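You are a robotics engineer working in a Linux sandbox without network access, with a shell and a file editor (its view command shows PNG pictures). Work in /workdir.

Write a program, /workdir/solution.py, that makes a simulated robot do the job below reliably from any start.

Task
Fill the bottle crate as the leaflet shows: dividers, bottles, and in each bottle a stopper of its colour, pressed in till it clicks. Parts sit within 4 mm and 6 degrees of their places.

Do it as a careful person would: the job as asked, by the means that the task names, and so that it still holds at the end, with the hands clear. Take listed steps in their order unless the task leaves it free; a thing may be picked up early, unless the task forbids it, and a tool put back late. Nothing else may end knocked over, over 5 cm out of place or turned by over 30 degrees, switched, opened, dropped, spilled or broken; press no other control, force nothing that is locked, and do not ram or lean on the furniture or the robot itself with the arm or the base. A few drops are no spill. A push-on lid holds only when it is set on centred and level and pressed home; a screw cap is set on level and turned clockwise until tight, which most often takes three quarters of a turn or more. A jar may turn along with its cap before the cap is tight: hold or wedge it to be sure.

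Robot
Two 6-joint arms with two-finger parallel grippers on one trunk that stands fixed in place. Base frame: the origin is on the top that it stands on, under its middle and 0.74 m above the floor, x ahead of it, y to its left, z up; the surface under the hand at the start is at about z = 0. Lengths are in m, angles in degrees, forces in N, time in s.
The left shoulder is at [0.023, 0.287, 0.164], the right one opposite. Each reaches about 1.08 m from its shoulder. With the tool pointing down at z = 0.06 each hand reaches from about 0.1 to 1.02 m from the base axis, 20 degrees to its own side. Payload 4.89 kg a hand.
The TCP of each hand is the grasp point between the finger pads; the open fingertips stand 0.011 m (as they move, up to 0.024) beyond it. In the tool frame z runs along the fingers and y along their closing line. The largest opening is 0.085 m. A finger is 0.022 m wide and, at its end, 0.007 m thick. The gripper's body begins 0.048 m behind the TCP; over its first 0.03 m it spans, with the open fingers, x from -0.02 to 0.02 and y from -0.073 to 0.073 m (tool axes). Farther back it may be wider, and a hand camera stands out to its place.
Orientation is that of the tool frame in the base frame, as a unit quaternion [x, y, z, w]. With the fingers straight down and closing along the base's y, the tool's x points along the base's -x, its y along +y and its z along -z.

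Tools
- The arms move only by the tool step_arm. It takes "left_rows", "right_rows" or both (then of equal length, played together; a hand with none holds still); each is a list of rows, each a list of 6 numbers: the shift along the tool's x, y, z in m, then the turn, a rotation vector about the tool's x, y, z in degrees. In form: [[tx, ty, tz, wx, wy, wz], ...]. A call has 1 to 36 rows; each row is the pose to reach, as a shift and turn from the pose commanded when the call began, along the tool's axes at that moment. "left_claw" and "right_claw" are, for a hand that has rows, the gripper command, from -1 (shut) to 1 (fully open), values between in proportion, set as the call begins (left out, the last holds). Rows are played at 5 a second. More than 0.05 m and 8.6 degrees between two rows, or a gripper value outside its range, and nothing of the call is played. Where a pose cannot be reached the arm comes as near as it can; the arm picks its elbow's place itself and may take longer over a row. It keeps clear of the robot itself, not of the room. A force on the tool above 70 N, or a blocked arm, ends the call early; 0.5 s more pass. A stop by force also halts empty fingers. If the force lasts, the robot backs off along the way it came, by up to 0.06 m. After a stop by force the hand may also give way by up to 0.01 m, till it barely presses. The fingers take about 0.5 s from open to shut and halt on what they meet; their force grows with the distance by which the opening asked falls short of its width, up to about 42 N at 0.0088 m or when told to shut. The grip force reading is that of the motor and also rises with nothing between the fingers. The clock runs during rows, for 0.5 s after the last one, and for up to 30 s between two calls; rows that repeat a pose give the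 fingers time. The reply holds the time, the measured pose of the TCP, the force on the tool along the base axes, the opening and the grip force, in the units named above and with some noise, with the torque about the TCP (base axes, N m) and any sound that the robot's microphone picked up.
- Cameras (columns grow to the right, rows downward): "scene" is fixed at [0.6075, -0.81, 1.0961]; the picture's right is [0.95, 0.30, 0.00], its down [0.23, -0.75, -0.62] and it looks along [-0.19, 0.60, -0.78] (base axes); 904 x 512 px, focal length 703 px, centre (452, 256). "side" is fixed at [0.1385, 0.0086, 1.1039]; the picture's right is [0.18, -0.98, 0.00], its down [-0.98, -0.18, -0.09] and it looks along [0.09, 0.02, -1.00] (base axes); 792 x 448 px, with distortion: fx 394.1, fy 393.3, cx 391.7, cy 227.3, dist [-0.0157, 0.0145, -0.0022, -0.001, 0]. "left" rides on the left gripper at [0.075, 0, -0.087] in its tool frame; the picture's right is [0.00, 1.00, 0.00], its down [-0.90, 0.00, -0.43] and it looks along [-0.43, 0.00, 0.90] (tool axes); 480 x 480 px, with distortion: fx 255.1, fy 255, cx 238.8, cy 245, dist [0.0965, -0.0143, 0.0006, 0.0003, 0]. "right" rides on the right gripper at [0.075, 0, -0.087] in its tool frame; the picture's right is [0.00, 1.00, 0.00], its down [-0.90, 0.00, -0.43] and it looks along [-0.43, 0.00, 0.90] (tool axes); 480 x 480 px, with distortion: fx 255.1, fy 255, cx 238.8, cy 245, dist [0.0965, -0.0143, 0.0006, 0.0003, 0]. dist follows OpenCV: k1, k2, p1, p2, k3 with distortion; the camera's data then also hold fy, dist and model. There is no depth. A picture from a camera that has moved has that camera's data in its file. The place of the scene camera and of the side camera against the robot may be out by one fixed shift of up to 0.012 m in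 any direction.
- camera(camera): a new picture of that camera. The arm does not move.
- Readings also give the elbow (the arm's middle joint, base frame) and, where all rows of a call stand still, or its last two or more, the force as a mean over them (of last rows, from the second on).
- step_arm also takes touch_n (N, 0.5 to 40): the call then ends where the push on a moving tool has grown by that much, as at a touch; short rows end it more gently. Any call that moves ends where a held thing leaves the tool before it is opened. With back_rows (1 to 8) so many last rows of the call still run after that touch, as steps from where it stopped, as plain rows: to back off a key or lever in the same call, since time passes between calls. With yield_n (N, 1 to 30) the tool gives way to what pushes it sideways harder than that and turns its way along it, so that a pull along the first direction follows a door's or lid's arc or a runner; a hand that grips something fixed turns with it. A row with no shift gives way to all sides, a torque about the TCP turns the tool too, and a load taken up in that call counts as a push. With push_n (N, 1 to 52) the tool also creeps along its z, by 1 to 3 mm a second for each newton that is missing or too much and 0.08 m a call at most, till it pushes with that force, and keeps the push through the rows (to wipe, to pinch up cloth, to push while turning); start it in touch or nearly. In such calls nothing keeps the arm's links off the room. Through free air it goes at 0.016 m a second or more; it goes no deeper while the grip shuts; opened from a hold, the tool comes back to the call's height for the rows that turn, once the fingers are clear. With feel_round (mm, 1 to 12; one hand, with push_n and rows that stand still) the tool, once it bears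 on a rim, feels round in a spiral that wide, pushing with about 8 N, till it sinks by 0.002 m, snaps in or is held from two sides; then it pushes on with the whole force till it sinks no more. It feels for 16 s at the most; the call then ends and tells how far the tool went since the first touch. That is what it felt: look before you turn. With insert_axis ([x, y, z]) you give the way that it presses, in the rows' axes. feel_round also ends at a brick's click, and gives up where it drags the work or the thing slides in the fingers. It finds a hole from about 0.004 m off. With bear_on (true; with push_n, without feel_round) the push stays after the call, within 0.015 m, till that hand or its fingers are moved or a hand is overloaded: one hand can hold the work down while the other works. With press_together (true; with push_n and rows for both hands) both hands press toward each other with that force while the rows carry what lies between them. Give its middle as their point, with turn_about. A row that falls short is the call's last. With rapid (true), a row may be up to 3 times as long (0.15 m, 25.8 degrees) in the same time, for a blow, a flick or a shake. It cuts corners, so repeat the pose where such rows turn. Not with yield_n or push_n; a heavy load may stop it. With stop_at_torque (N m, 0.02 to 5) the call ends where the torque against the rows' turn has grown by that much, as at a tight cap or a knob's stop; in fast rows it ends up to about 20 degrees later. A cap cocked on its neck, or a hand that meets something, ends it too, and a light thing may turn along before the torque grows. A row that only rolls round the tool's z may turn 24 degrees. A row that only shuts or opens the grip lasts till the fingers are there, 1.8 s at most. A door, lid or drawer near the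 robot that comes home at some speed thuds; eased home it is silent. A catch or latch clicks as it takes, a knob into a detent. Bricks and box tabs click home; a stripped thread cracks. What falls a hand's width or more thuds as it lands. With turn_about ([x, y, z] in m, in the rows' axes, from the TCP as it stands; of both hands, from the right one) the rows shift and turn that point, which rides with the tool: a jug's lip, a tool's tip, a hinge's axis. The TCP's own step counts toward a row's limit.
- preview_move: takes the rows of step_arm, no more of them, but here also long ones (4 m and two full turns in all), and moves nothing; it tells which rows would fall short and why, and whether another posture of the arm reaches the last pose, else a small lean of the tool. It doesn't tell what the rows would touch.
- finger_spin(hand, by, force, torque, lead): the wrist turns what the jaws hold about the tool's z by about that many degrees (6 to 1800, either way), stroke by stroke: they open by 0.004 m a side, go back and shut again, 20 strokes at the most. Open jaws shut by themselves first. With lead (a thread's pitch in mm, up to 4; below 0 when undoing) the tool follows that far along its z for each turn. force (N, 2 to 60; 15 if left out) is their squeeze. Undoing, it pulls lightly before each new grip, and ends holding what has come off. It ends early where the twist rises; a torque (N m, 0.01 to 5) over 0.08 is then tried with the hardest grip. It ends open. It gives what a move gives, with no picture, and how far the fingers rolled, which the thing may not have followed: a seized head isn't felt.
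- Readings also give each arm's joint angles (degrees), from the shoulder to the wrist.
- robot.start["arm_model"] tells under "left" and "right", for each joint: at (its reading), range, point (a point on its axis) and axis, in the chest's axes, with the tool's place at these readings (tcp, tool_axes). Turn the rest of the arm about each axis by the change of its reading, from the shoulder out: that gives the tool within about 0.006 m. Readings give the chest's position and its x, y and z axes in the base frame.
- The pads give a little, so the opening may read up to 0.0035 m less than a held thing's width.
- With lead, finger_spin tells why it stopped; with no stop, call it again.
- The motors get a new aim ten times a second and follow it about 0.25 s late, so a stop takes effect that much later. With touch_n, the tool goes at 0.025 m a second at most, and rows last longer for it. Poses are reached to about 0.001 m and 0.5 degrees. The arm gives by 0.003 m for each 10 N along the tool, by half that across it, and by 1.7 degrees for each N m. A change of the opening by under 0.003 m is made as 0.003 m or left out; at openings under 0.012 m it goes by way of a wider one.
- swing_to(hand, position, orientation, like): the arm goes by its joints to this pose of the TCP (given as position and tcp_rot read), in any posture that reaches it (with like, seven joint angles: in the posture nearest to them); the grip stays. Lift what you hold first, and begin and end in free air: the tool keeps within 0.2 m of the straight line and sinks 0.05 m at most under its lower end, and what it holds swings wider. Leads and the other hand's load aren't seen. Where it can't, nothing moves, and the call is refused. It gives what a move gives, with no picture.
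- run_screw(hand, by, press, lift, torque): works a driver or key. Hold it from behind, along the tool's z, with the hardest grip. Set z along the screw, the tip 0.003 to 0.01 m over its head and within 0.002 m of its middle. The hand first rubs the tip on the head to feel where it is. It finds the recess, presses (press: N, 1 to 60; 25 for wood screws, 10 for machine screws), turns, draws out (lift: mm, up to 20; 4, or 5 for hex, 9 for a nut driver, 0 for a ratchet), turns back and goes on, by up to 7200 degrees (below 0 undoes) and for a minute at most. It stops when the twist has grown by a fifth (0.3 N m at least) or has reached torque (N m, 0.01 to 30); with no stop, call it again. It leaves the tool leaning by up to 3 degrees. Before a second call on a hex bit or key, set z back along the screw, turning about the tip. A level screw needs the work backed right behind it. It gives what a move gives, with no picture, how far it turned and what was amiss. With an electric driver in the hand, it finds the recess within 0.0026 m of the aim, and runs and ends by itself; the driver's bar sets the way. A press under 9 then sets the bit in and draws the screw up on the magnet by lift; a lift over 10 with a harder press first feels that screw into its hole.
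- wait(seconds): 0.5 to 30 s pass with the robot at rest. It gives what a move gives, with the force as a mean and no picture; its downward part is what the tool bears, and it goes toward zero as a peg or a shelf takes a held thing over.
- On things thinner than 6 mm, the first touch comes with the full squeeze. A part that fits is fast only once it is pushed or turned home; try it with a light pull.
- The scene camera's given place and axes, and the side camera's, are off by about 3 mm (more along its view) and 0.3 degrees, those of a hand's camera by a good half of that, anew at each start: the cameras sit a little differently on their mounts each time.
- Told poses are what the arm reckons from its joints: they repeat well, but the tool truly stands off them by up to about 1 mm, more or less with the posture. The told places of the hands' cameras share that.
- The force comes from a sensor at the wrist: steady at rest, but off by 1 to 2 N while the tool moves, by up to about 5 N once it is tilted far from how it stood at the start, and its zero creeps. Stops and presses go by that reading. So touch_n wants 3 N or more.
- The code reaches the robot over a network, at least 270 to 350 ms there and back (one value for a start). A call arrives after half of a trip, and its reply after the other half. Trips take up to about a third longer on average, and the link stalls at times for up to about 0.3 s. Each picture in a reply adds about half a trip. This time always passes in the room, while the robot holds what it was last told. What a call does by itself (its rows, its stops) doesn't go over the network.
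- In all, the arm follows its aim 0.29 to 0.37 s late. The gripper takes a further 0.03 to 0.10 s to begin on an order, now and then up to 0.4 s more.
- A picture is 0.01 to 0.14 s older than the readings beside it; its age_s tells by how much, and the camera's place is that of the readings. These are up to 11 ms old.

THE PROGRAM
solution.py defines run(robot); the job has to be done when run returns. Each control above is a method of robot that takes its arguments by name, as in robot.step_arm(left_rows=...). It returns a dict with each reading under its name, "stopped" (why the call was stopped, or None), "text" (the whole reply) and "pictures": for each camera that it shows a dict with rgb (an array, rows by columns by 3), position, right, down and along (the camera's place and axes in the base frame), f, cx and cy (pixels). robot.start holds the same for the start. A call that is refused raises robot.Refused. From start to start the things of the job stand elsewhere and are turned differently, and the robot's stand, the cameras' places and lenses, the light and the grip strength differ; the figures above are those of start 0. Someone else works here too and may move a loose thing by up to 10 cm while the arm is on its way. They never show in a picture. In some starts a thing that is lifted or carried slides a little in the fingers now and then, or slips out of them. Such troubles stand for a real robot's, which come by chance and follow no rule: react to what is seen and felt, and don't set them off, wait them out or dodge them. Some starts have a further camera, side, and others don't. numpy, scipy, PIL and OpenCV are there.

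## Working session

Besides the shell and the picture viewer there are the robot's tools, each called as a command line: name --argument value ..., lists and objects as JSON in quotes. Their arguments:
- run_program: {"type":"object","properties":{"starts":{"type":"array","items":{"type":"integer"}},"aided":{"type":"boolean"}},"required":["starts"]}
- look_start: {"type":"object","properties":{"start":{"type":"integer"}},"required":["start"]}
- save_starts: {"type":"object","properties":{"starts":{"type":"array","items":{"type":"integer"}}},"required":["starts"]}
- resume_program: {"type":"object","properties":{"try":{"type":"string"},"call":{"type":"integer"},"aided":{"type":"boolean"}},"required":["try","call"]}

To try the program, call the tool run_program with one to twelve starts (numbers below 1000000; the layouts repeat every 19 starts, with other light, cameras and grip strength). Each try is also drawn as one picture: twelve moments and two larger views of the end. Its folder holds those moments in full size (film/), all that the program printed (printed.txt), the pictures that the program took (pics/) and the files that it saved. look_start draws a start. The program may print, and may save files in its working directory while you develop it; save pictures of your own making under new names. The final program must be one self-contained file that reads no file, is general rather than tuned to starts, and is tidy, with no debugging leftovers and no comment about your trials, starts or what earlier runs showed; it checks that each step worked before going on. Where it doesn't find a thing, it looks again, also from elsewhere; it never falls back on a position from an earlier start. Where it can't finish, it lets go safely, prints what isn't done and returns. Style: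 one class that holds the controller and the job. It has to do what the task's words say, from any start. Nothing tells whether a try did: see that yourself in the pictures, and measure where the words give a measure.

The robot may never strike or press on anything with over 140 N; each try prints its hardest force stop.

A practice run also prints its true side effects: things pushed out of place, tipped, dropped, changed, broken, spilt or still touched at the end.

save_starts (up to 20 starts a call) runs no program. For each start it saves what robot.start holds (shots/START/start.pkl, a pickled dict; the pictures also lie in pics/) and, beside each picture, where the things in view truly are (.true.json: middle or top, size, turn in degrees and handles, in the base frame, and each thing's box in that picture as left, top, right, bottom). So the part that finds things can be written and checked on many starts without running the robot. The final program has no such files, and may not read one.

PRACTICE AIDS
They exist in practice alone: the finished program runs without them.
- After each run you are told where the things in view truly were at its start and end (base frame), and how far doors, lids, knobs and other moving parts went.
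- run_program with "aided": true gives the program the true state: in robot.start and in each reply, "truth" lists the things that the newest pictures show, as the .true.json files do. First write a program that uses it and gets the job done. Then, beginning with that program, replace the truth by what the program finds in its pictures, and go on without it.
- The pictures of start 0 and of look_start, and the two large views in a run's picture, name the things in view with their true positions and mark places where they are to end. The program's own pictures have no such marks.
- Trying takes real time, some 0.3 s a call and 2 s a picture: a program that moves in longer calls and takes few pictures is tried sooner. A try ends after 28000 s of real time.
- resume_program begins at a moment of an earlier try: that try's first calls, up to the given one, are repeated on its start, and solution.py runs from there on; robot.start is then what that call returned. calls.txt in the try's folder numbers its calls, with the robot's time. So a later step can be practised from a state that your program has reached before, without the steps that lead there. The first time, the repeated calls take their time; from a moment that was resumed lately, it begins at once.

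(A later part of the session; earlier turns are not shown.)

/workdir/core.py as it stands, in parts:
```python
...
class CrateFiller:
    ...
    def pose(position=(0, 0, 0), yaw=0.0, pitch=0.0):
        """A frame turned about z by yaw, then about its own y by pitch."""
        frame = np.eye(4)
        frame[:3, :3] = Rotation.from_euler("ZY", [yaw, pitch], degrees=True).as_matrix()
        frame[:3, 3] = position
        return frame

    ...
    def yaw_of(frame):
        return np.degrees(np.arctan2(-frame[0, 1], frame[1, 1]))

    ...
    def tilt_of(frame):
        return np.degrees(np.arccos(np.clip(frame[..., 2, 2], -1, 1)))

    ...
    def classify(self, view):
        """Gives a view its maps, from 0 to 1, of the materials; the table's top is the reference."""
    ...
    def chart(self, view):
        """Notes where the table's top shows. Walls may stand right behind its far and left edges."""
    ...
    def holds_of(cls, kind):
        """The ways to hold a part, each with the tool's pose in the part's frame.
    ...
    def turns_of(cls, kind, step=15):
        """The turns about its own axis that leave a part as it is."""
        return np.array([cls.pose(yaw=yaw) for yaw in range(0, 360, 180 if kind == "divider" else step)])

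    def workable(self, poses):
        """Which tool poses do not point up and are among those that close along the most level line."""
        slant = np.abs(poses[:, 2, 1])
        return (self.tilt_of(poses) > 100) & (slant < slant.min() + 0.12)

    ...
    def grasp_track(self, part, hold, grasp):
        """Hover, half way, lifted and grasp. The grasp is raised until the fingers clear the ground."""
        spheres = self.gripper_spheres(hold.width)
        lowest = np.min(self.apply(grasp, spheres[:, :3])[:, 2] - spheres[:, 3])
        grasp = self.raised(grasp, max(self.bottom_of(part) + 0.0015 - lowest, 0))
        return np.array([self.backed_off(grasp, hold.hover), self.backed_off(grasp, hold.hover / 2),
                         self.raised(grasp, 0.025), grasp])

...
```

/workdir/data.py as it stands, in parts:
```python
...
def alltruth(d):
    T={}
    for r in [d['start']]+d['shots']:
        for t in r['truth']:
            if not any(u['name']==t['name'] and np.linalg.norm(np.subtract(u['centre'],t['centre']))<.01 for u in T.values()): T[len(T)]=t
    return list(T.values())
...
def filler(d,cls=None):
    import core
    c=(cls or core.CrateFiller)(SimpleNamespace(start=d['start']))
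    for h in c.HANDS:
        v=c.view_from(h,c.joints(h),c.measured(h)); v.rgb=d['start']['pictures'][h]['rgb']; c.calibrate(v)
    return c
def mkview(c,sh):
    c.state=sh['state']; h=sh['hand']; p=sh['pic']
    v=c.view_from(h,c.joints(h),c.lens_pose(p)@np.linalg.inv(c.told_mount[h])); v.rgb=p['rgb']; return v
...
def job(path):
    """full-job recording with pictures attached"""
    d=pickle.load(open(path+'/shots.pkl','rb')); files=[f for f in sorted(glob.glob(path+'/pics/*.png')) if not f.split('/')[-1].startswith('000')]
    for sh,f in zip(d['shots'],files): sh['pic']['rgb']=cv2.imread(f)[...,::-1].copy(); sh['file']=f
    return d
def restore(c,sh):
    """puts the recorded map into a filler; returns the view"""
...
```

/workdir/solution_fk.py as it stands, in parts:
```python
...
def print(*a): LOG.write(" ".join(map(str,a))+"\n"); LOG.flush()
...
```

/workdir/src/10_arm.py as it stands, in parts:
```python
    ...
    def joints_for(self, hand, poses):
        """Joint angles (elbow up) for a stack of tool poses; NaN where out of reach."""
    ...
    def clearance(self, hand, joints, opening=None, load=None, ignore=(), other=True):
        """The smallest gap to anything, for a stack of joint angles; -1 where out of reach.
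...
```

```bash
cd /workdir && sed -n 226,472p runs/023_start23/log.txt | grep -E "drag|stopper|push_n|TOUCH|bottle|PREVIEW" | grep -v "no stopper can" | sed -e 's/ e \[.*\] F / F /; s/ T \[[^]]*\]//; s/head pan, tilt: [^|]*//; s/ TOUCH.*/ TOUCH/; s/_claw//; s/^ *//' | cut -c1-135 | head -90
```

```text
STEP stopper cream [-0.062, 0.031] cpu 35
pick right stopper [0.476, -0.05] lean 0 cost 0.22
measure stopper#62 True share 0.85 moved [0.3, 0.0, -0.0] err [0.0, -0.2, 0.0] tilt 0.0/0
Trying again: the stopper slipped out of the fingers.
new cream stopper#716 [0.489, -0.045]  err [-1.4, 0.9, 0.0] tilt 90.0/90 
pick left stopper [0.014, -0.126] lean 15 cost 1.18
measure stopper#166 True share 0.79 moved [0.4, 0.2, 0.0] err [0.7, 1.5, -0.0] tilt 0.0/0
measure bottle#21 True share 0.74 moved [-0.3, 1.8, 0.0] err [-0.4, 1.3, -0.0] tilt 0.0/0
measure_load stopper [0.9, 0.89, 0.92, 0.5] change [-0.3, 0.6, -2.0, -0.4, -0.1, -0.0] err [-1.7, 0.4, -1.7] tilt 0.5/0
#199 t431.5 l n11 {'touch_n': 5} [0.3428, 0.007, 0.1848] F [-0.6, -0.8, 1.9] w 0.03 stopped in row 10 (left) TOUCH
measure stopper#166 True share 0.84 moved [-1.0, -1.1, 0.0] err [-1.4, 0.2, -2.0] tilt 0.0/0
#205 t441.2 l n10 {'touch_n': 4} [0.3382, 0.0044, 0.199] F [-0.2, -0.3, 0.7] w 0.0 stopped in row 9 (left) TOUCH
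#206 t443.8 l n8 {'push_n': 12} [0.3382, 0.0037, 0.1988] F [-0.4, 1.6, 12.0] w 0.0 
#207 t446.4 l n8 {'push_n': 22} [0.3384, 0.0036, 0.1976] F [-1.7, 1.8, 23.4] w 0.0 heard: snap
RESULT stopper cream [-0.062, 0.031] True
STEP stopper cream [-0.062, -0.031] cpu 44
drag stopper [0.491, -0.044, 0.015]
#211 t459.0 l n28 {'touch_n': 3} [0.5154, -0.0399, 0.0531] F [0.4, -0.4, 0.8] w 0.0 stopped in row 23 (left) TOUCH
#212 t464.0 l n20 {'push_n': 4} [0.4655, -0.0394, 0.0529] F [0.2, -0.4, 0.3] w 0.0 
new cream stopper#827 [0.488, -0.05]  err [1.7, -1.5, 0.5] tilt 62.0/61 
drag stopper [0.488, -0.05, 0.007]
#222 t485.1 l n27 {'touch_n': 3} [0.5053, -0.0381, 0.0559] F [-0.7, -1.0, 0.2] w 0.0 stopped in row 22 (left) TOUCH
#223 t490.2 l n20 {'push_n': 4} [0.4551, -0.0374, 0.0498] F [-0.5, -1.2, -0.3] w 0.0 
new cream stopper#870 [0.494, -0.05]  err [1.4, -2.2, 0.5] tilt 62.0/61 
drag stopper [0.494, -0.05, 0.006]
#233 t509.2 l n27 {'touch_n': 3} [0.5026, -0.0314, 0.0557] F [-0.9, -0.7, 1.0] w 0.0 stopped in row 23 (left) TOUCH
#234 t514.2 l n20 {'push_n': 4} [0.4528, -0.0314, 0.0421] F [-0.2, -0.3, 0.4] w 0.0 
new cream stopper#985 [0.512, -0.042]  err [0.4, -1.7, 0.0] tilt 90.0/90 
drag stopper [0.512, -0.042, 0.015]
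#260 t563.6 l n28 {'touch_n': 3} [0.5125, -0.0177, 0.0534] F [-0.4, -0.3, 0.6] w 0.0 stopped in row 23 (left) TOUCH
#261 t568.5 l n20 {'push_n': 4} [0.4618, -0.0176, 0.0404] F [0.7, 0.4, -0.4] w 0.0 
new cream stopper#1109 [0.513, -0.044]  err [0.9, -1.5, 0.0] tilt 90.0/90 
drag stopper [0.513, -0.044, 0.015]
#287 t622.6 l n28 {'touch_n': 3} [0.5136, -0.0196, 0.0532] F [-0.3, 0.2, 0.6] w 0.0 stopped in row 23 (left) TOUCH
#288 t627.6 l n20 {'push_n': 4} [0.4642, -0.0195, 0.0419] F [0.0, -0.2, 0.3] w 0.0 
new cream stopper#1153 [0.509, -0.042]  err [0.9, -1.5, 0.0] tilt 90.0/90 
drag stopper [0.509, -0.042, 0.015]
#301 t653.5 r n29 {'touch_n': 3} [0.5107, -0.0183, 0.0532] F [0.0, 0.9, 1.3] w 0.0 stopped in row 24 (right) TOUCH
#302 t658.5 r n20 {'push_n': 4} [0.464, -0.0358, 0.0443] F [0.0, 0.3, 0.2] w 0.0 
new cream stopper#1198 [0.496, -0.041]  err [2.5, -0.9, -0.0] tilt 90.0/90 
drag stopper [0.496, -0.041, 0.015]
#315 t683.5 l n28 {'touch_n': 3} [0.4955, -0.0174, 0.0529] F [0.0, -0.9, 1.1] w 0.0 stopped in row 23 (left) TOUCH
#316 t688.4 l n20 {'push_n': 4} [0.4566, -0.0492, 0.047] F [0.0, 0.0, 0.0] w 0.0 
gone cream stopper#1198 [0.496, -0.041] err [-9.5, 15.1, 2.0] tilt 90.0/62
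new cream stopper#1220 [0.497, -0.052]  err [0.9, -0.3, 2.0] tilt 90.0/62 
drag stopper [0.497, -0.052, 0.015]
#323 t704.3 l n28 {'touch_n': 3} [0.5129, -0.0351, 0.0557] F [-0.6, -0.5, 1.3] w 0.0 stopped in row 21 (left) TOUCH
#324 t709.2 l n20 {'push_n': 4} [0.4661, -0.0522, 0.0481] F [0.0, -0.3, -0.7] w 0.0 
new cream stopper#1263 [0.489, -0.059]  err [-1.4, -3.4, 2.0] tilt 90.0/61 
pick right stopper [0.489, -0.059] lean 15 cost 2.73
measure stopper#1263 True share 0.78 moved [1.1, -1.7, -8.5] err [1.2, 1.6, 0.5] tilt 62.0/61
drag stopper [0.493, -0.051, 0.006]
#340 t747.5 r n27 {'touch_n': 3} [0.5153, -0.0521, 0.0562] F [-0.8, 0.2, 0.5] w 0.0 stopped in row 23 (right) TOUCH
#341 t752.5 r n20 {'push_n': 4} [0.4679, -0.0695, 0.0536] F [-1.5, -0.2, 2.7] w 0.0 
gone cream stopper#1263 [0.493, -0.051] err [6.2, 38.6, -1.5] tilt 62.0/90
new cream stopper#1299 [0.487, -0.086]  err [1.2, 0.0, 0.0] tilt 90.0/90 
drag stopper [0.487, -0.086, 0.015]
#348 t767.8 r n28 {'touch_n': 3} [0.5101, -0.0935, 0.0533] F [-0.1, 0.0, 0.2] w 0.0 stopped in row 22 (right) TOUCH
#349 t772.8 r n20 {'push_n': 4} [0.4718, -0.1255, 0.0475] F [0.4, 0.5, -0.1] w 0.0 
gone cream stopper#1299 [0.487, -0.086] err [11.2, -14.0, 2.0] tilt 90.0/61
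new cream stopper#1319 [0.479, -0.082]  err [0.9, 0.7, 0.5] tilt 62.0/61 
pick right stopper [0.479, -0.082] lean 13 cost 1.88
measure stopper#1319 True share 0.85 moved [0.2, -0.8, 0.0] err [1.0, -0.4, 0.5] tilt 62.0/61
measure_load stopper [0.87, 0.92, 0.91, 0.68] change [4.2, 0.2, 0.4, 0.0, 1.3, 0.0] err [0.9, 0.9, -4.4] tilt 91.5/92
measure stopper#1319 True share 0.90 moved [0.2, -1.8, 0.0] err [1.4, 0.2, 0.0] tilt 90.0/90
pick right stopper [0.56, -0.442] lean 45 cost 2.47
measure stopper#1319 True share 0.81 moved [-0.3, -0.4, 0.0] err [1.1, -0.2, 0.0] tilt 90.0/90
measure bottle#15 False share 0.37 moved [0.0, 0.0, 0.0] err [0.1, -0.3, -0.0] tilt 0.0/0
Trying again: the bottle does not show where it should be.
measure bottle#15 True share 0.70 moved [0.3, 0.3, 0.0] err [0.5, -0.0, -0.0] tilt 0.0/0
measure_load stopper [0.67, 0.68, 0.67, 0.44] change [0.7, 0.2, 0.4, -0.0, 0.4, 0.0] err [0.4, 0.1, 0.4] tilt 0.2/1
#389 t867.6 r n11 {'touch_n': 5} [0.2675, 0.0089, 0.1796] F [0.6, -1.7, 5.2] w 0.0295 stopped in row 6 (right) TOUCH
measure stopper#1319 True share 0.85 moved [1.7, -1.5, 0.0] err [2.2, -1.5, -2.0] tilt 0.0/0
#395 t879.6 r n10 {'touch_n': 4} [0.282, 0.0003, 0.1993] F [0.8, 0.2, 0.3] w 0.0 stopped in row 9 (right) TOUCH
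#396 t882.3 r n8 {'push_n': 12} [0.282, 0.0006, 0.1991] F [0.3, -1.8, 11.6] w 0.0 
#397 t884.9 r n8 {'push_n': 22} [0.2821, 0.0008, 0.1989] F [-0.8, -3.0, 23.2] w 0.0 
#398 t887.5 r n8 {'push_n': 32} [0.2822, 0.0007, 0.198] F [-2.0, -3.3, 30.8] w 0.0 heard: snap
RESULT stopper cream [-0.062, -0.031] True
```

```bash
cd /workdir && cat > t_reach.py <<'E'
import sys
from data import *
path,idx,serial=sys.argv[1],int(sys.argv[2]),int(sys.argv[3])
d=job(path); c=filler(d)
for sh in d['shots'][:6]: v=mkview(c,sh); c.classify(v); c.chart(v)
sh=d['shots'][idx]; v=restore(c,sh); print(sh['tag'],c.walls)
for x in c.things: print(x.serial,x.kind,x.colour,x.pose[:3,3].round(3),round(c.yaw_of(x.pose)),round(c.tilt_of(x.pose)),x.packed) if not x.packed else 0
print([ (t['centre'],t['yaw']) for t in alltruth(d) if t['name']=='leaflet'][:1])
part=[x for x in c.things if x.serial==serial][0]; print('axis',part.pose[:3,2].round(2))
for hand in c.HANDS:
  for hold in c.holds_of(part.kind):
    poses=part.pose@c.turns_of(part.kind)@hold.tool; poses=poses[c.workable(poses)]
    for p in poses:
        if c.tilt_of(p)<130: continue
        tr=c.grasp_track(part,hold,p); q=c.joints_for(hand,tr); g=c.clearance(hand,q,hold.opening,ignore=[part],other=None).min()
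        who=[f'{x.kind}{x.serial}' for x in c.things if x is not part and c.clearance(hand,q,hold.opening,ignore=[part,x],other=None).min()>g+1e-4]
        print(hand,'lean %.0f'%(180-c.tilt_of(p)),'z',p[:2,2].round(1),'x',p[:2,0].round(1),'gap %.3f'%g,who,'rise %.4f'%(tr[-1,2,3]-p[2,3]))
E
grep -n -m1 -B12 "drag stopper" runs/023_start23/log.txt | grep picture; export OMP_NUM_THREADS=1; python3 t_reach.py runs/023_start23 38 716
```

```text
262-    #202 picture 36 left
stopper cream [-0.062, -0.031] [0.73 0.59]
8 crate None [ 0.308 -0.06   0.   ] -90 0 False
24 stopper red [ 0.123 -0.058  0.   ] -123 0 False
38 block None [ 0.264 -0.334 -0.   ] -90 0 False
66 stopper red [ 0.405 -0.376 -0.   ] -156 0 False
68 stopper green [ 0.149 -0.324  0.   ] -125 0 False
130 leaflet None [0.613 0.133 0.   ] -89 0 False
197 rack None [ 0.514 -0.232  0.   ] -31 0 False
69 stopper green [ 0.373 -0.238 -0.   ] 92 0 False
[([0.619, 0.125, 0.133], -89.0)]Traceback (most recent call last):
  File "/workdir/t_reach.py", line 9, in <module>
    part=[x for x in c.things if x.serial==serial][0]; print('axis',part.pose[:3,2].round(2))
         ~~~~~~~~~~~~~~~~~~~~~~~~~~~~~~~~~~~~~~~~~^^^
IndexError: list index out of range
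```

```bash
cd /workdir && ls && wc -l src/*.py && cat mk
```

```text
__pycache__
anaprobe.py
base.py
cam.py
core.py
data.py
e1.py
e2.py
e3.py
e4.py
e5.py
e6.py
fake.py
fk
gen.py
lay.py
layouts
log.txt
mk
mont.py
pics
runs
seg
short
shots
solution.py
solution_fk.py
src
start0
story
sub.py
sumup
t_abs.py
t_askew.py
t_cls.py
t_col.py
t_dbg.py
t_div.py
t_feat.py
t_feat2.py
t_find.py
t_fit.py
t_ghost.py
t_leaf.py
t_load.py
t_mask.py
t_one.py
t_pad.py
t_pad2.py
t_path.py
t_plot.py
t_prof.py
t_reach.py
t_rect.py
t_rel.py
t_s3.py
t_sh.py
t_share.py
t_side.py
t_slide.py
t_st.py
t_tip.py
t_tr.py
t_wall.py
t_wall2.py
v
   161 src/00_head.py
   469 src/10_arm.py
    97 src/20_view.py
    37 src/25_colour.py
   311 src/30_find.py
   194 src/35_fit.py
   159 src/40_survey.py
   475 src/50_job.py
     4 src/90_run.py
    57 src/dev_collect.py
    53 src/dev_common.py
    42 src/dev_div_only.py
    18 src/dev_drop_tail.py
    17 src/dev_dropdiv_tail.py
    10 src/dev_ext_only.py
    15 src/dev_housing_only.py
    23 src/dev_probe.py
    34 src/dev_real_only.py
    87 src/dev_truth.py
    39 src/dev_truth_only.py
  2302 total
#!/bin/bash
# usage: ./mk [devtail [extra]]
cd /workdir
cat src/[0-8]*.py > core.py
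if [ -n "$2" ]; then cat core.py src/dev_common.py src/dev_$1_only.py src/dev_$2_tail.py > solution.py
elif [ -n "$1" ]; then cat core.py src/dev_common.py src/dev_$1_only.py > solution.py; else cat core.py src/90_run.py > solution.py; fi
python3 -m py_compile solution.py
```

```bash
cd /workdir && cat src/00_head.py src/10_arm.py
```

```text
"""Fills the liqueur crate as its leaflet shows: dividers, bottles, stoppers."""
import functools
import itertools
import re
from types import SimpleNamespace

import cv2
import numpy as np
from scipy import ndimage
from scipy.optimize import least_squares
from scipy.spatial.transform import Rotation


class CrateFiller:
    """Controller and job. Lengths are in m, angles in degrees, poses are 4 x 4 matrices.

    The hand cameras keep a map of the things on the table. Each part is measured from close by before
    it is taken, and again together with its seat before it goes in by touch. A step that does not work
    out raises RuntimeError; the job then looks again and retries.

    The records that are passed around:
        thing   an entry of the map: kind, colour and pose; packed once it sits in the crate, askew if
                it has fallen and may rest in any pose
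        view    a picture of a hand's camera, with the pose of its lens
        load    what a hand holds: the thing, the hold, and grip, the thing's pose in the tool frame
        seat    a step of the leaflet: a sort of part and its pose in the crate
        target  a pose in the base frame at which a part can be set down
        option  a short track of tool poses for one hand, with its cost
    """

    HANDS = ("left", "right")

    # The arm's links.
    SHOULDER_HEIGHT, UPPER_ARM, FOREARM = 0.164, 0.425, 0.392
    WRIST_SIDE, WRIST_LINK, WRIST_TO_TCP = 0.134, 0.1, 0.242
    FULL_OPENING = 0.085

    # Angles of shoulder and elbow that hold the hand high over the table.
    HIGH_POSTURES = ((0, 85), (-20, 100), (-12, 70), (15, 45), (-38, 105), (-20, 50))

    # The light side face of a finger's pad in the tool frame, with the fingers fully open.
    PAD_Y, PAD_Z = (0.044, 0.0491), (-0.0268, 0.0069)

    # The parts. Round ones are given as (radius, height) from the foot up.
    CRATE = np.array([0.204, 0.142, 0.07])
    CRATE_FLOOR, CRATE_WALL, CELL_PITCH = 0.008, 0.012, 0.062
    DIVIDER = np.array([0.127, 0.006, 0.064])
    RACK = np.array([0.1, 0.096, 0.026])
    RACK_FLOOR = 0.012
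    BLOCK = np.array([0.17, 0.118, 0.02])
    LEAFLET = np.array([0.42, 0.186, 0.265])
    BOTTLE_BODY = ((0.0238, 0), (0.025, 0.003), (0.025, 0.088), (0.0244, 0.0955), (0.0222, 0.103),
                   (0.0195, 0.109), (0.0153, 0.1142))
    BOTTLE_NECK = ((0.013, 0.117), (0.0147, 0.142), (0.0142, 0.15))
    BOTTLE_MOUTH = ((0.0088, 0.15),)
    STOPPER_HEAD = ((0.015, 0.014), (0.015, 0.0278), (0.0135, 0.03))
    STOPPER_SHANK = ((0.0075, 0), (0.009, 0.002), (0.009, 0.014))
    STOPPER_LYING_TILT, STOPPER_SEAT = 62, 0.136

    # The table's brown as log(g^2 / (r b)) and log(r / b) / 2, before a camera's own cast is known.
    TABLE_TONE = (-0.14, 0.23)
    PALE = {"wood", "cream", "milk", "paper"}

    # Where a part is tried, in mm along the tool's x and y, until it finds its seat.
    ACROSS_GROOVE = ((0, 0), (0, 1.3), (0, -1.3), (0, 2.4), (0, -2.4))
    ROUND_MOUTH = ((0, 0), (2, 0), (-2, 0), (0, 2), (0, -2), (4, 0), (-4, 0))

    # The leaflet's columns from left to right, which is also the order of its steps.
    COLUMNS = ("cream", "red", "green")

    # The sorts of parts, as kind and colour. There are two of each.
    PARTS = (("divider", None), *itertools.product(("bottle", "stopper"), COLUMNS))

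    # The things on the table, from the smallest up.
    KINDS = ("stopper", "divider", "bottle", "rack", "block", "crate", "leaflet")

    def __init__(self, robot):
        self.robot = robot
        self.state = robot.start
        model = robot.start["arm_model"]
        self.foot = {h: np.array(model[h]["point"][0]) * [1, 1, 0] for h in self.HANDS}
        self.mirror = {"left": np.array([1.0, -1, 1]), "right": np.ones(3)}
        self.joint_range = {h: np.delete(model[h]["range"], 2, axis=0).T for h in self.HANDS}
        self.aim = {h: self.measured(h) for h in self.HANDS}
        self.told_mount = {h: np.linalg.solve(self.aim[h], self.lens_pose(robot.start["pictures"][h]))
                           for h in self.HANDS}
        self.mount = dict(self.told_mount)
        self.rays = {h: self.rays_of(robot.start["pictures"][h]) for h in self.HANDS}
        self.mount_trust = dict.fromkeys(self.HANDS, 0.7)
        self.held = dict.fromkeys(self.HANDS)
        self.random = np.random.default_rng(0)
        self.things = []
        self.surveyed = False
        self.fallen = set()
        self.lost = None
        self.crate_frame = self.pose(yaw=-90)
        self.table_tones = {h: [] for h in self.HANDS}
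        self.serial = itertools.count()
        self.clicks = 0
        self.last_pose = None
        self.failed_poses = []
        self.cells = np.stack(np.meshgrid(np.arange(0, 0.85, 0.02), np.arange(-0.8, 0.9, 0.02), [0.02],
                                          indexing="ij"), axis=-1)[:, :, 0]
        self.unseen = np.ones(self.cells.shape[:2])
        self.table_votes = np.zeros((2, *self.unseen.shape))
        self.table_edges = np.zeros((2, 2))
        self.walls = np.max([self.arm_extent(h) for h in self.HANDS], axis=0) + 0.03

    # ------------------------------------------------------------------ poses

    @staticmethod
    def pose(position=(0, 0, 0), yaw=0.0, pitch=0.0):
        """A frame turned about z by yaw, then about its own y by pitch."""
        frame = np.eye(4)
        frame[:3, :3] = Rotation.from_euler("ZY", [yaw, pitch], degrees=True).as_matrix()
        frame[:3, 3] = position
        return frame

    @classmethod
    def tool_pose(cls, position, yaw=0.0, lean=0.0):
        """The tool pointing down; with lean above 0 its fingers swing to the camera's side."""
        return cls.pose(position, yaw, 180 + lean)

    @classmethod
    def raised(cls, frame, height):
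        return cls.pose((0, 0, height)) @ frame

    @classmethod
    def backed_off(cls, frame, distance):
        return frame @ cls.pose((0, 0, -distance))

    @staticmethod
    def apply(frame, points):
        return np.asarray(points, float) @ frame[:3, :3].T + frame[:3, 3]

    @staticmethod
    def offset(start, end):
        """Shift and rotation vector that lead from one pose to another, in the first one's axes."""
        step = np.linalg.solve(start, end)
        return np.r_[step[:3, 3], Rotation.from_matrix(step[:3, :3]).as_rotvec(degrees=True)]

    @staticmethod
    def displaced(frame, offset):
        step = np.eye(4)
        step[:3, :3] = Rotation.from_rotvec(offset[3:], degrees=True).as_matrix()
        step[:3, 3] = offset[:3]
        return frame @ step

    @classmethod
    def between(cls, start, end, shares):
        offset = cls.offset(start, end)
        return np.array([cls.displaced(start, offset * share) for share in shares])

    @staticmethod
    def yaw_of(frame):
        return np.degrees(np.arctan2(-frame[0, 1], frame[1, 1]))

    @staticmethod
    def tilt_of(frame):
        return np.degrees(np.arccos(np.clip(frame[..., 2, 2], -1, 1)))

    # ------------------------------------------------------------------ kinematics

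    def joints_for(self, hand, poses):
        """Joint angles (elbow up) for a stack of tool poses; NaN where out of reach."""
        poses = np.reshape(poses, (-1, 4, 4))
        mirror = self.mirror[hand]
        tool_x, tool_z = poses[:, :3, 0] * mirror, poses[:, :3, 2] * mirror
        wrist = (poses[:, :3, 3] - self.foot[hand]) * mirror - self.WRIST_TO_TCP * tool_z
        with np.errstate(invalid="ignore"):
            pan = (np.arctan2(wrist[:, 1], wrist[:, 0])
                   - np.arcsin(self.WRIST_SIDE / np.hypot(wrist[:, 0], wrist[:, 1])))
            out = np.c_[np.cos(pan), np.sin(pan), 0 * pan]
            side = np.c_[-np.sin(pan), np.cos(pan), 0 * pan]
            link = np.cross(tool_z, side)
            link /= np.linalg.norm(link, axis=1, keepdims=True)
            end = wrist - self.WRIST_LINK * link
            far, high = np.sum(end * out, 1), end[:, 2] - self.SHOULDER_HEIGHT
            upper, fore = self.UPPER_ARM, self.FOREARM
            elbow = np.arccos((far ** 2 + high ** 2 - upper ** 2 - fore ** 2) / (2 * upper * fore))
            lift = np.arctan2(far, high) - np.arctan2(fore * np.sin(elbow),
                                                      upper + fore * np.cos(elbow))
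            bend = lift + elbow - np.arctan2(-link[:, 2], np.sum(link * out, 1))
            swing = np.arccos(np.sum(tool_z * side, 1))
            roll = np.arctan2(np.sum(tool_x * np.cross(link, tool_z), 1), -np.sum(tool_x * link, 1))
            joints = np.degrees(np.c_[pan, lift, elbow, bend, swing, roll])
            low, high = self.joint_range[hand]
            usable = np.all((joints > low + 3) & (joints < high - 3), axis=1)
            usable &= (np.abs(joints[:, 2] - 80) < 68) & (np.abs(joints[:, 4] - 90) < 68)
        joints[~usable] = np.nan
        return joints

    def skeleton(self, hand, joints):
        """Tool poses, and the links as (start, end, radius), for a stack of joint angles."""
        pan, lift, elbow, bend, swing, roll = np.radians(np.reshape(joints, (-1, 6))).T[..., None]
        mirror, up = self.mirror[hand], np.array([0, 0, 1.0])
        out = np.c_[np.cos(pan), np.sin(pan), 0 * pan] * mirror
        side = np.c_[-np.sin(pan), np.cos(pan), 0 * pan] * mirror
        foot = self.foot[hand] + 0 * out
        shoulder = foot + self.SHOULDER_HEIGHT * up
        knee = shoulder + self.UPPER_ARM * (np.sin(lift) * out + np.cos(lift) * up)
        end = knee + self.FOREARM * (np.sin(lift + elbow) * out + np.cos(lift + elbow) * up)
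        pitch = lift + elbow - bend
        link = np.cos(pitch) * out - np.sin(pitch) * up
        below = -np.sin(pitch) * out - np.cos(pitch) * up
        tool_z = np.sin(swing) * below + np.cos(swing) * side
        across = np.sin(swing) * side - np.cos(swing) * below
        tool_x = np.sin(roll) * across - np.cos(roll) * link
        corner = end + self.WRIST_SIDE * side
        wrist = corner + self.WRIST_LINK * link
        poses = np.tile(np.eye(4), (len(out), 1, 1))
        poses[:, :3] = np.stack([tool_x, np.cross(tool_z, tool_x), tool_z,
                                 wrist + self.WRIST_TO_TCP * tool_z], axis=2)
        links = [(foot + 0.03 * up, shoulder, 0.068),
                 (shoulder, shoulder + 0.156 * side, 0.07),
                 (shoulder + 0.138 * side, knee + 0.138 * side, 0.055),
                 (knee + 0.02 * side, knee + 0.15 * side, 0.064),
                 (knee + 0.007 * side, end + 0.007 * side, 0.046),
                 (end - 0.015 * side, corner, 0.047),
                 (corner - 0.02 * link, wrist, 0.047),
                 (wrist - 0.02 * tool_z, wrist + 0.1 * tool_z, 0.045)]
        return poses, links

    def measured(self, hand):
        frame = self.pose(self.state[hand + "_position"])
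        frame[:3, :3] = Rotation.from_quat(self.state[hand + "_tcp_rot"]).as_matrix()
        return frame

    def joints(self, hand):
        return np.delete(self.state[hand + "_joint angles"], 2).astype(float)

    def opening(self, hand):
        return self.state[hand + "_gripper_width"]

    @staticmethod
    def fingertip(opening):
        """How far the fingertips stand beyond the TCP at this opening."""
        return 0.024 - 0.057 * (1 - np.sqrt(1 - ((opening / 2 - 0.005) / 0.057) ** 2))

    # ------------------------------------------------------------------ clearance

    @classmethod
    def gripper_spheres(cls, opening):
        """The gripper with its camera as rows of x, y, z and radius, in the tool frame."""
        tip, half = cls.fingertip(opening), opening / 2
        spheres = [(0, 0, z, 0.04) for z in (-0.105, -0.135)]
        spheres += [(0, y, -0.071, 0.024) for y in (-0.02, 0, 0.02)]
        spheres += [(0.08, y, -0.094, 0.021) for y in (-0.012, 0.012)]
        spheres += [(-0.044, y, z, 0.02) for y in (-0.015, 0.015) for z in (-0.087, -0.108)]
        for s in (-1, 1):
            spheres += [(x, s * (half + r), tip - z, r) for x in (-0.0075, 0, 0.0075)
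                        for z, r in ((0.0035, 0.004), (0.011, 0.0048), (0.02, 0.006), (0.03, 0.007))]
            spheres += [(x, s * (half + y), tip - 0.046, 0.012)
                        for x in (-0.008, 0.008) for y in (0.008, 0.021)]
            spheres += [(0, s * (half / 2 + 0.035), tip / 2 - 0.058, 0.02),
                        (0, s * 0.053, -0.085, 0.02)]
        return np.array(spheres)

    @staticmethod
    def part_spheres(thing):
        """A part as spheres in its own frame."""
        if thing.kind == "bottle":
            return np.array([(0, 0, z, 0.025) for z in (0.025, 0.05, 0.07, 0.09)]
                            + [(x, y, 0.008, 0.008) for x in (-0.012, 0.012) for y in (-0.012, 0.012)]
                            + [(0, 0, 0.137, 0.016)])
        if thing.kind == "stopper":
            return np.array([(0, 0, 0.009, 0.009), (0, 0, 0.02, 0.015)])
        return np.array([(x, 0, z, 0.004) for x in np.linspace(-0.06, 0.06, 7)
                         for z in (0.004, 0.032, 0.06)])

    def solids_of(self, thing):
        """A thing as rounded boxes: (frame, half sizes, radius)."""
        def box(size):
            return [(thing.pose @ self.pose((0, 0, size[2] / 2)), size / 2, 0)]

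        def rod(low, high, radius):
            return thing.pose @ self.pose((0, 0, (low + high) / 2)), (0, 0, (high - low) / 2), radius

        if thing.kind == "bottle":
            return [rod(0.015, 0.09, 0.026), rod(0.11, 0.144, 0.016)]
        if thing.kind == "stopper":
            return [rod(0.009, 0.015, 0.009),
                    (thing.pose @ self.pose((0, 0, 0.022)), (0.005, 0.005, 0), 0.0105)]
        if thing.kind == "leaflet":
            length, depth, height = self.LEAFLET
            slope = self.pose((0, 0, height / 2), 90, -np.degrees(np.arctan2(height, depth)))
            return [(thing.pose @ slope, (np.hypot(depth, height) / 2, length / 2, 0), 0.004),
                    (thing.pose @ self.pose((0, depth / 4, 0.06)), (length / 2, depth / 4, 0.06), 0)]
        return box({"crate": self.CRATE, "divider": self.DIVIDER,
                    "rack": self.RACK, "block": self.BLOCK}[thing.kind])

    def fixed_solids(self):
        """The mast between the two arms: its foot, its plate, its leaning rod and its head."""
        return [(self.pose((0, 0, 0.02)), (0.02, 0.02, 0.03), 0.035),
                (self.pose((-0.02, 0, 0.1)), (0.092, 0.03, 0.017), 0.003),
                (self.pose((-0.107, 0, 0.55), 0, -13.4), (0, 0, 0.47), 0.028),
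                (self.pose((-0.13, 0, 0.9)), (0, 0, 0.2), 0.12)]

    def arm_spheres(self, hand, joints, opening, load=None):
        """Spheres that cover the links and those that cover gripper and load, and the links."""
        poses, links = self.skeleton(hand, joints)
        body = []
        for start, end, radius in links[1:]:
            count = int(np.linalg.norm(end[0] - start[0]) / 0.045) + 2
            centres = np.linspace(start, end, count, axis=1)
            body.append(np.dstack([centres, np.full(centres.shape[:2], radius + 0.002)]))
< truncated lines 307-358 >
...      spheres = np.concatenate([body, tool], axis=1)
        centres, radii = spheres[..., :3], spheres[..., 3]
        gaps = [np.min(self.walls - centres[..., :2] - radii[..., None], axis=(1, 2)),
                np.min(centres[..., 2] - radii, axis=1) + 0.008]
        gaps.append(np.min(self.room_at(centres, (*ignore, load and load.thing)) - radii, axis=1))
        front = np.concatenate([body[:, -8:], tool], axis=1)
        gaps += [self.gap_to_link(front, *link) - 0.02 for link in links[:3]]
        gaps += [self.gap_to_link(tool, *link) - 0.004 for link in links[4:6]]
        second = self.other(hand)
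        frames, far_links = self.skeleton(second, self.joints(second) if other is True or other is None
                                          else other)
        tcp, axis = frames[:, :3, 3], frames[:, :3, 2]
        far_links.append((tcp - 0.03 * axis, tcp - 0.09 * axis, 0.1))
        if self.held[second]:
            far_links.append((tcp, (frames @ self.held[second].grip)[:, :3, 3], 0.035))
        gaps += [self.gap_to_link(spheres, *link) - 0.012
                 for link in far_links[:1 if other is None else None]]
        result[usable] = np.min(gaps, axis=0)
        return result

    def can_swing(self, hand, pans, load=None):
        """Which of these angles the shoulder gets to without sweeping through a tall thing."""
        every = np.arange(-180, 181)
        start, end, radius = self.skeleton(hand, every[:, None] * np.eye(6)[0])[1][1]
        room = self.room_at(np.linspace(start, end, 8), [load and load.thing]).min(axis=0) - radius
        now = self.joints(hand)[0]
        blocked = every[room < min(0.006, np.interp(now, every, room) - 0.001)]
        low, high = max(blocked[blocked < now], default=-180), min(blocked[blocked > now], default=180)
        return (pans > low) & (pans < high)

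    def other(self, hand):
        return self.HANDS[1 - self.HANDS.index(hand)]

    # ------------------------------------------------------------------ paths

    @staticmethod
    def joint_line(start, end, step=2.0):
        span = np.max(np.abs(end - start) * [1, 1, 1, 0.5, 0.5, 0.25])
        return np.linspace(start, end, int(span / step) + 2)

    def find_path(self, hand, start, goal, **scene):
        """Corners of a free path in joint space, or None. A bottle stays upright on it."""
        load = scene.get("load")
        ends = self.clearance(hand, [start, goal], **scene)
        if ends[1] < 0:
            return None
        needs = np.minimum(ends - 0.002, 0.02)

        def free(a, b):
            line = self.joint_line(a, b)
            poses = self.skeleton(hand, line)[0]
            if not np.allclose(self.joints_for(hand, poses[1:]), line[1:], atol=1):
                return False
            if load is not None and load.thing.kind == "bottle":
                tilts = self.tilt_of(poses @ load.grip)
                if tilts.max() > max(10, tilts[0] + 1, tilts[-1] + 1):
                    return False
            away = np.linalg.norm(poses[:, None, :3, 3] - tips, axis=2)
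            wanted = np.minimum(0.02, np.min(needs + 0.1 * np.maximum(away - 0.03, 0), axis=1))
            return np.all(self.clearance(hand, line, **scene) >= wanted)

        first, last = self.skeleton(hand, [start, goal])[0]
        tips = np.array([first[:3, 3], last[:3, 3]])
        if free(start, goal):
            return [start, goal]
        for height in np.arange(max(tips[:, 2]), 0.5, 0.035):
            a, b = self.joints_for(hand, [self.raised(p, height - p[2, 3]) for p in (first, last)])
            if not np.isnan(a + b).any() and free(a, b) and free(start, a) and free(b, goal):
                return [start, a, b, goal]
        trees = [[[start]], [[goal]]]
        for _ in range(250):
            via = self.random_posture(hand, start, goal)
            if self.clearance(hand, via, **scene)[0] < 0.02:
                continue
            joined = []
            for tree in trees:
                nearest = sorted(tree, key=lambda path: np.abs(path[-1] - via)[:3].sum())[:2]
                branch = next((path for path in [tree[0]] + nearest[:len(tree) - 1]
                               if free(path[-1], via)), None)
                if branch is not None:
                    tree.append(branch + [via])
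                    joined.append(branch)
            if len(joined) == 2:
                return joined[0] + [via] + joined[1][::-1]
        return None

    def random_posture(self, hand, start, goal):
        """A posture near one of the two given ones, or a high one between them."""
        share = np.clip(self.random.uniform(-0.5, 1.5), 0, 1)
        near = start + share * (goal - start)
        via = near + self.random.normal(size=6) * [20, 15, 20, 0, 0, 40] * self.random.uniform(0.2, 1.3)
        if self.random.uniform() < 0.4:
            via[1:3] = self.random.choice(self.HIGH_POSTURES)
        low, high = self.joint_range[hand]
        via = np.clip(via, low + 4, high - 4)
        via[3] += via[1] + via[2] - near[1] - near[2]
        return via

    # ------------------------------------------------------------------ moving

    def play(self, hand, poses, opening=None, **options):
        """Moves the tool through the poses, one a row. Returns why it stopped, or None."""
        stopped = None
        while len(poses) and not stopped:
            rows = np.array([self.offset(self.aim[hand], pose) for pose in poses[:36]])
            count = np.argmax(np.r_[np.linalg.norm(rows[:, 3:], axis=1) > 170, True])
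            part, poses = poses[:count], poses[count:]
            call = {hand + "_rows": rows[:count].tolist()}
            if opening is not None:
                call[hand + "_claw"] = float(np.clip(2 * opening / self.FULL_OPENING - 1, -1, 1))
            self.state = self.robot.step_arm(**call, **options)
            stopped = self.state["stopped"]
            self.clicks += bool(re.search(r"heard:.*(snap|click)", self.state["text"]))
            strayed = np.linalg.norm(self.offset(part[-1], self.measured(hand))[:3]) > 0.0025
            self.aim[hand] = self.measured(hand) if stopped or strayed else part[-1]
        load = self.held[hand]
        if load and self.opening(hand) < 0.6 * load.hold.width:
            load.thing.pose = self.aim[hand] @ load.grip
            self.lose(hand, load, "slipped out of the fingers")
        return stopped

    def lose(self, hand, load, how):
        """Notes that a part has fallen, and ends the present step."""
        self.held[hand], self.lost = None, (hand, load)
        self.fallen.add((load.thing.kind, load.thing.colour))
        self.forget(load.thing)
        raise RuntimeError(f"the {load.thing.kind} {how}")

    def move(self, hand, goal, stride=0.025, **options):
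        """A straight move that starts and ends gently."""
        offset = self.offset(self.aim[hand], goal)
        count = int(1.5 * max(np.linalg.norm(offset[:3]) / stride, np.linalg.norm(offset[3:]) / 8)) + 1
        t = np.arange(1, count + 1) / count
        return self.play(hand, self.between(self.aim[hand], goal, t * t * (3 - 2 * t)), **options)

    def feel(self, hand, goals, stride, touch):
        """A slow move to a pose, or through several, that ends at a touch. Returns the way left."""
        corners, poses = [self.aim[hand], *np.reshape(goals, (-1, 4, 4))], []
        for start, end in zip(corners, corners[1:]):
            count = int(np.linalg.norm(self.offset(start, end) / [1, 1, 1, 600, 600, 600]) / stride) + 1
            poses += list(self.between(start, end, np.arange(1, count + 1) / count))
        stopped = self.play(hand, poses, touch_n=touch)
        return np.linalg.norm(self.offset(self.aim[hand], corners[-1])[:3]) if stopped else 0

    def set_fingers(self, hand, opening):
        self.play(hand, [self.aim[hand]] * 3, opening)

    def accepts(self, hand, path):
        """Whether the robot's own check lets the arm go along a path."""
        line = np.concatenate([self.joint_line(a, b) for a, b in zip(path, path[1:])])
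        picks = np.unique(np.linspace(0, len(line) - 1, 36).astype(int))
        rows = np.array([self.offset(self.aim[hand], p) for p in self.skeleton(hand, line[picks])[0]])
        for before, turn in zip(rows[:, 3:], rows[1:, 3:]):
            if np.linalg.norm(turn - before) > 180:
                turn -= 360 * self.unit(turn)
        try:
            return "fall short" not in self.robot.preview_move(**{hand + "_rows": rows.tolist()})["text"]
        except self.robot.Refused:
            return False

    def follow(self, hand, path, opening=None):
        """Plays a path that is given by its corners in joint space."""
        stride = 0.03 if self.held[hand] else 0.045
        poses = []
        for start, end in zip(path, path[1:]):
            fine = self.skeleton(hand, np.linspace(start, end, 121))[0]
            shift = np.linalg.norm(np.diff(fine[:, :3, 3], axis=0), axis=1)
            turn = Rotation.from_matrix(fine[:-1, :3, :3].transpose(0, 2, 1) @ fine[1:, :3, :3])
            rows = np.r_[0, np.cumsum(np.maximum(shift / stride, np.degrees(turn.magnitude()) / 7.5))]
            if rows[-1] > 0.01:
                pace = np.r_[0.35, 0.7, np.ones(max(int(np.ceil(rows[-1] - 2.1)), 0)), 0.7, 0.35]
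                shares = np.interp(np.cumsum(pace) / pace.sum(), rows / rows[-1], np.linspace(0, 1, 121))
                poses += list(self.skeleton(hand, start + shares[:, None] * (end - start))[0])
        if not poses:
            poses = [self.aim[hand]] * (opening is not None)
        if not poses:
            return
        stopped = self.play(hand, poses, opening)
        if stopped or np.linalg.norm(self.measured(hand)[:3, 3] - poses[-1][:3, 3]) > 0.006:
            raise RuntimeError(f"the {hand} arm did not get where it was sent: {stopped}")

    def posture(self, hand):
        """The joint angles of the pose last commanded."""
        joints = self.joints_for(hand, self.aim[hand])[0]
        return self.joints(hand) if np.isnan(joints[0]) else joints

    def rest_postures(self, hand):
        """Postures with the hand high up, those nearest to the present one first."""
        now = self.posture(hand)
        postures = np.array([(pan, lift, elbow, lift + elbow, 90, np.clip(now[5], -150, 150))
                             for pan in range(-150, 121, 15)
                             for lift, elbow in self.HIGH_POSTURES])
        postures = postures[self.can_swing(hand, postures[:, 0])]
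        postures = postures[self.clearance(hand, postures, other=None) > 0.015]
        return postures[np.argsort(np.abs(postures - now)[:, :3] @ [1, 0.5, 0.25])]

    def room_for(self, hand, joints, **scene):
        """A path that takes the other arm clear of these postures, or None."""
        second = self.other(hand)
        alone = np.minimum(self.clearance(hand, joints, other=None, **scene), 0.025)

        def gaps(posture):
            return self.clearance(hand, joints, other=posture, **scene)

        def lets_pass(posture):
            return np.all(gaps(posture) >= np.minimum(alone, 0.001))

        now = self.posture(second)
        lack = np.max(alone - gaps(now))
        if lack > 0:
            postures = self.rest_postures(second)
            postures = postures[self.clearance(second, postures) > 0.015]
            lacks = np.array([np.max(alone - gaps(posture)) for posture in postures])
            for index in np.argsort(np.ceil(np.maximum(lacks, 0) / 0.005), kind="stable")[:4]:
                if lacks[index] < lack and lets_pass(postures[index]):
                    path = self.find_path(second, now, postures[index])
                    if path and self.accepts(second, path):
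                        return path
        return [now] if lets_pass(now) else None

    def rate(self, hand, tracks, **scene):
        """The cost of each track, a row of tool poses: lower with more room, infinite if blocked."""
        count, length = tracks.shape[:2]
        joints = self.joints_for(hand, tracks)
        joints[~self.can_swing(hand, joints[:, 0], scene.get("load"))] = np.nan
        gaps = self.clearance(hand, joints, other=None, **scene).reshape(count, length).min(axis=1)
        costs = (np.abs(joints[::length] - self.posture(hand)) @ [2, 1, 1, 1, 1, 1.5]) / 1000
        costs += 1.5 * np.clip(1 - gaps / 0.025, 0, 1) ** 2 + (180 - self.tilt_of(tracks[:, -1])) / 60
        for failed_hand, failed in self.failed_poses:
            alike = np.linalg.norm((tracks[:, 0] - failed)[:, :3] * [1, 1, 1, 10], axis=(1, 2)) < 0.5
            costs += alike * (failed_hand == hand)
        return np.where(gaps > 0.003, costs, np.inf)

    @staticmethod
    def option(hand, track, cost, opening=None, ignore=(), onward=None, **more):
        """Something that a hand could go and do.

        track: the tool poses that it takes. opening: that of the fingers, if it is to change.
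        ignore: the things that it may touch there. onward: the pose to which it goes afterwards.
        """
        return SimpleNamespace(hand=hand, track=track, cost=cost, opening=opening, ignore=ignore,
                               onward=track[0] if onward is None else onward, **more)

    def go_to_best(self, options):
        """Takes a hand to the start of the cheapest option's track that has a free path.

        The other arm makes room if it has to. Returns that option, or None.
        """
        effort = dict.fromkeys(self.HANDS, 0)
        for option in sorted(options, key=lambda o: o.cost):
            hand, opening, ignore = option.hand, option.opening, option.ignore
            if np.isinf(option.cost) or effort[hand] >= 48:
                continue
            start, track = self.posture(hand), self.joints_for(hand, option.track)
            scene = dict(opening=opening, load=self.held[hand])
            least_room = self.room_for(hand, np.r_[[start], track], ignore=ignore, **scene)
            alone = least_room and self.find_path(hand, start, track[0], other=None, **scene)
            effort[hand] += 8 if least_room else 1
            if not alone:
                continue
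            way = np.concatenate([*(self.joint_line(a, b, 8) for a, b in zip(alone, alone[1:])), track])
            onward = self.joints_for(hand, option.onward)[0]
            for needed in (np.r_[way, self.joint_line(track[0], onward, 8)], way, None):
                room = least_room if needed is None else self.room_for(hand, needed, ignore=ignore, **scene)
                path = room and self.find_path(hand, start, track[0], other=room[-1], **scene)
                if path:
                    self.follow(self.other(hand), room)
                    if not self.accepts(hand, [*path, track[-1]]):
                        break
                    self.last_pose = hand, option.track[0]
                    self.follow(hand, path, opening)
                    return option
        return None
```

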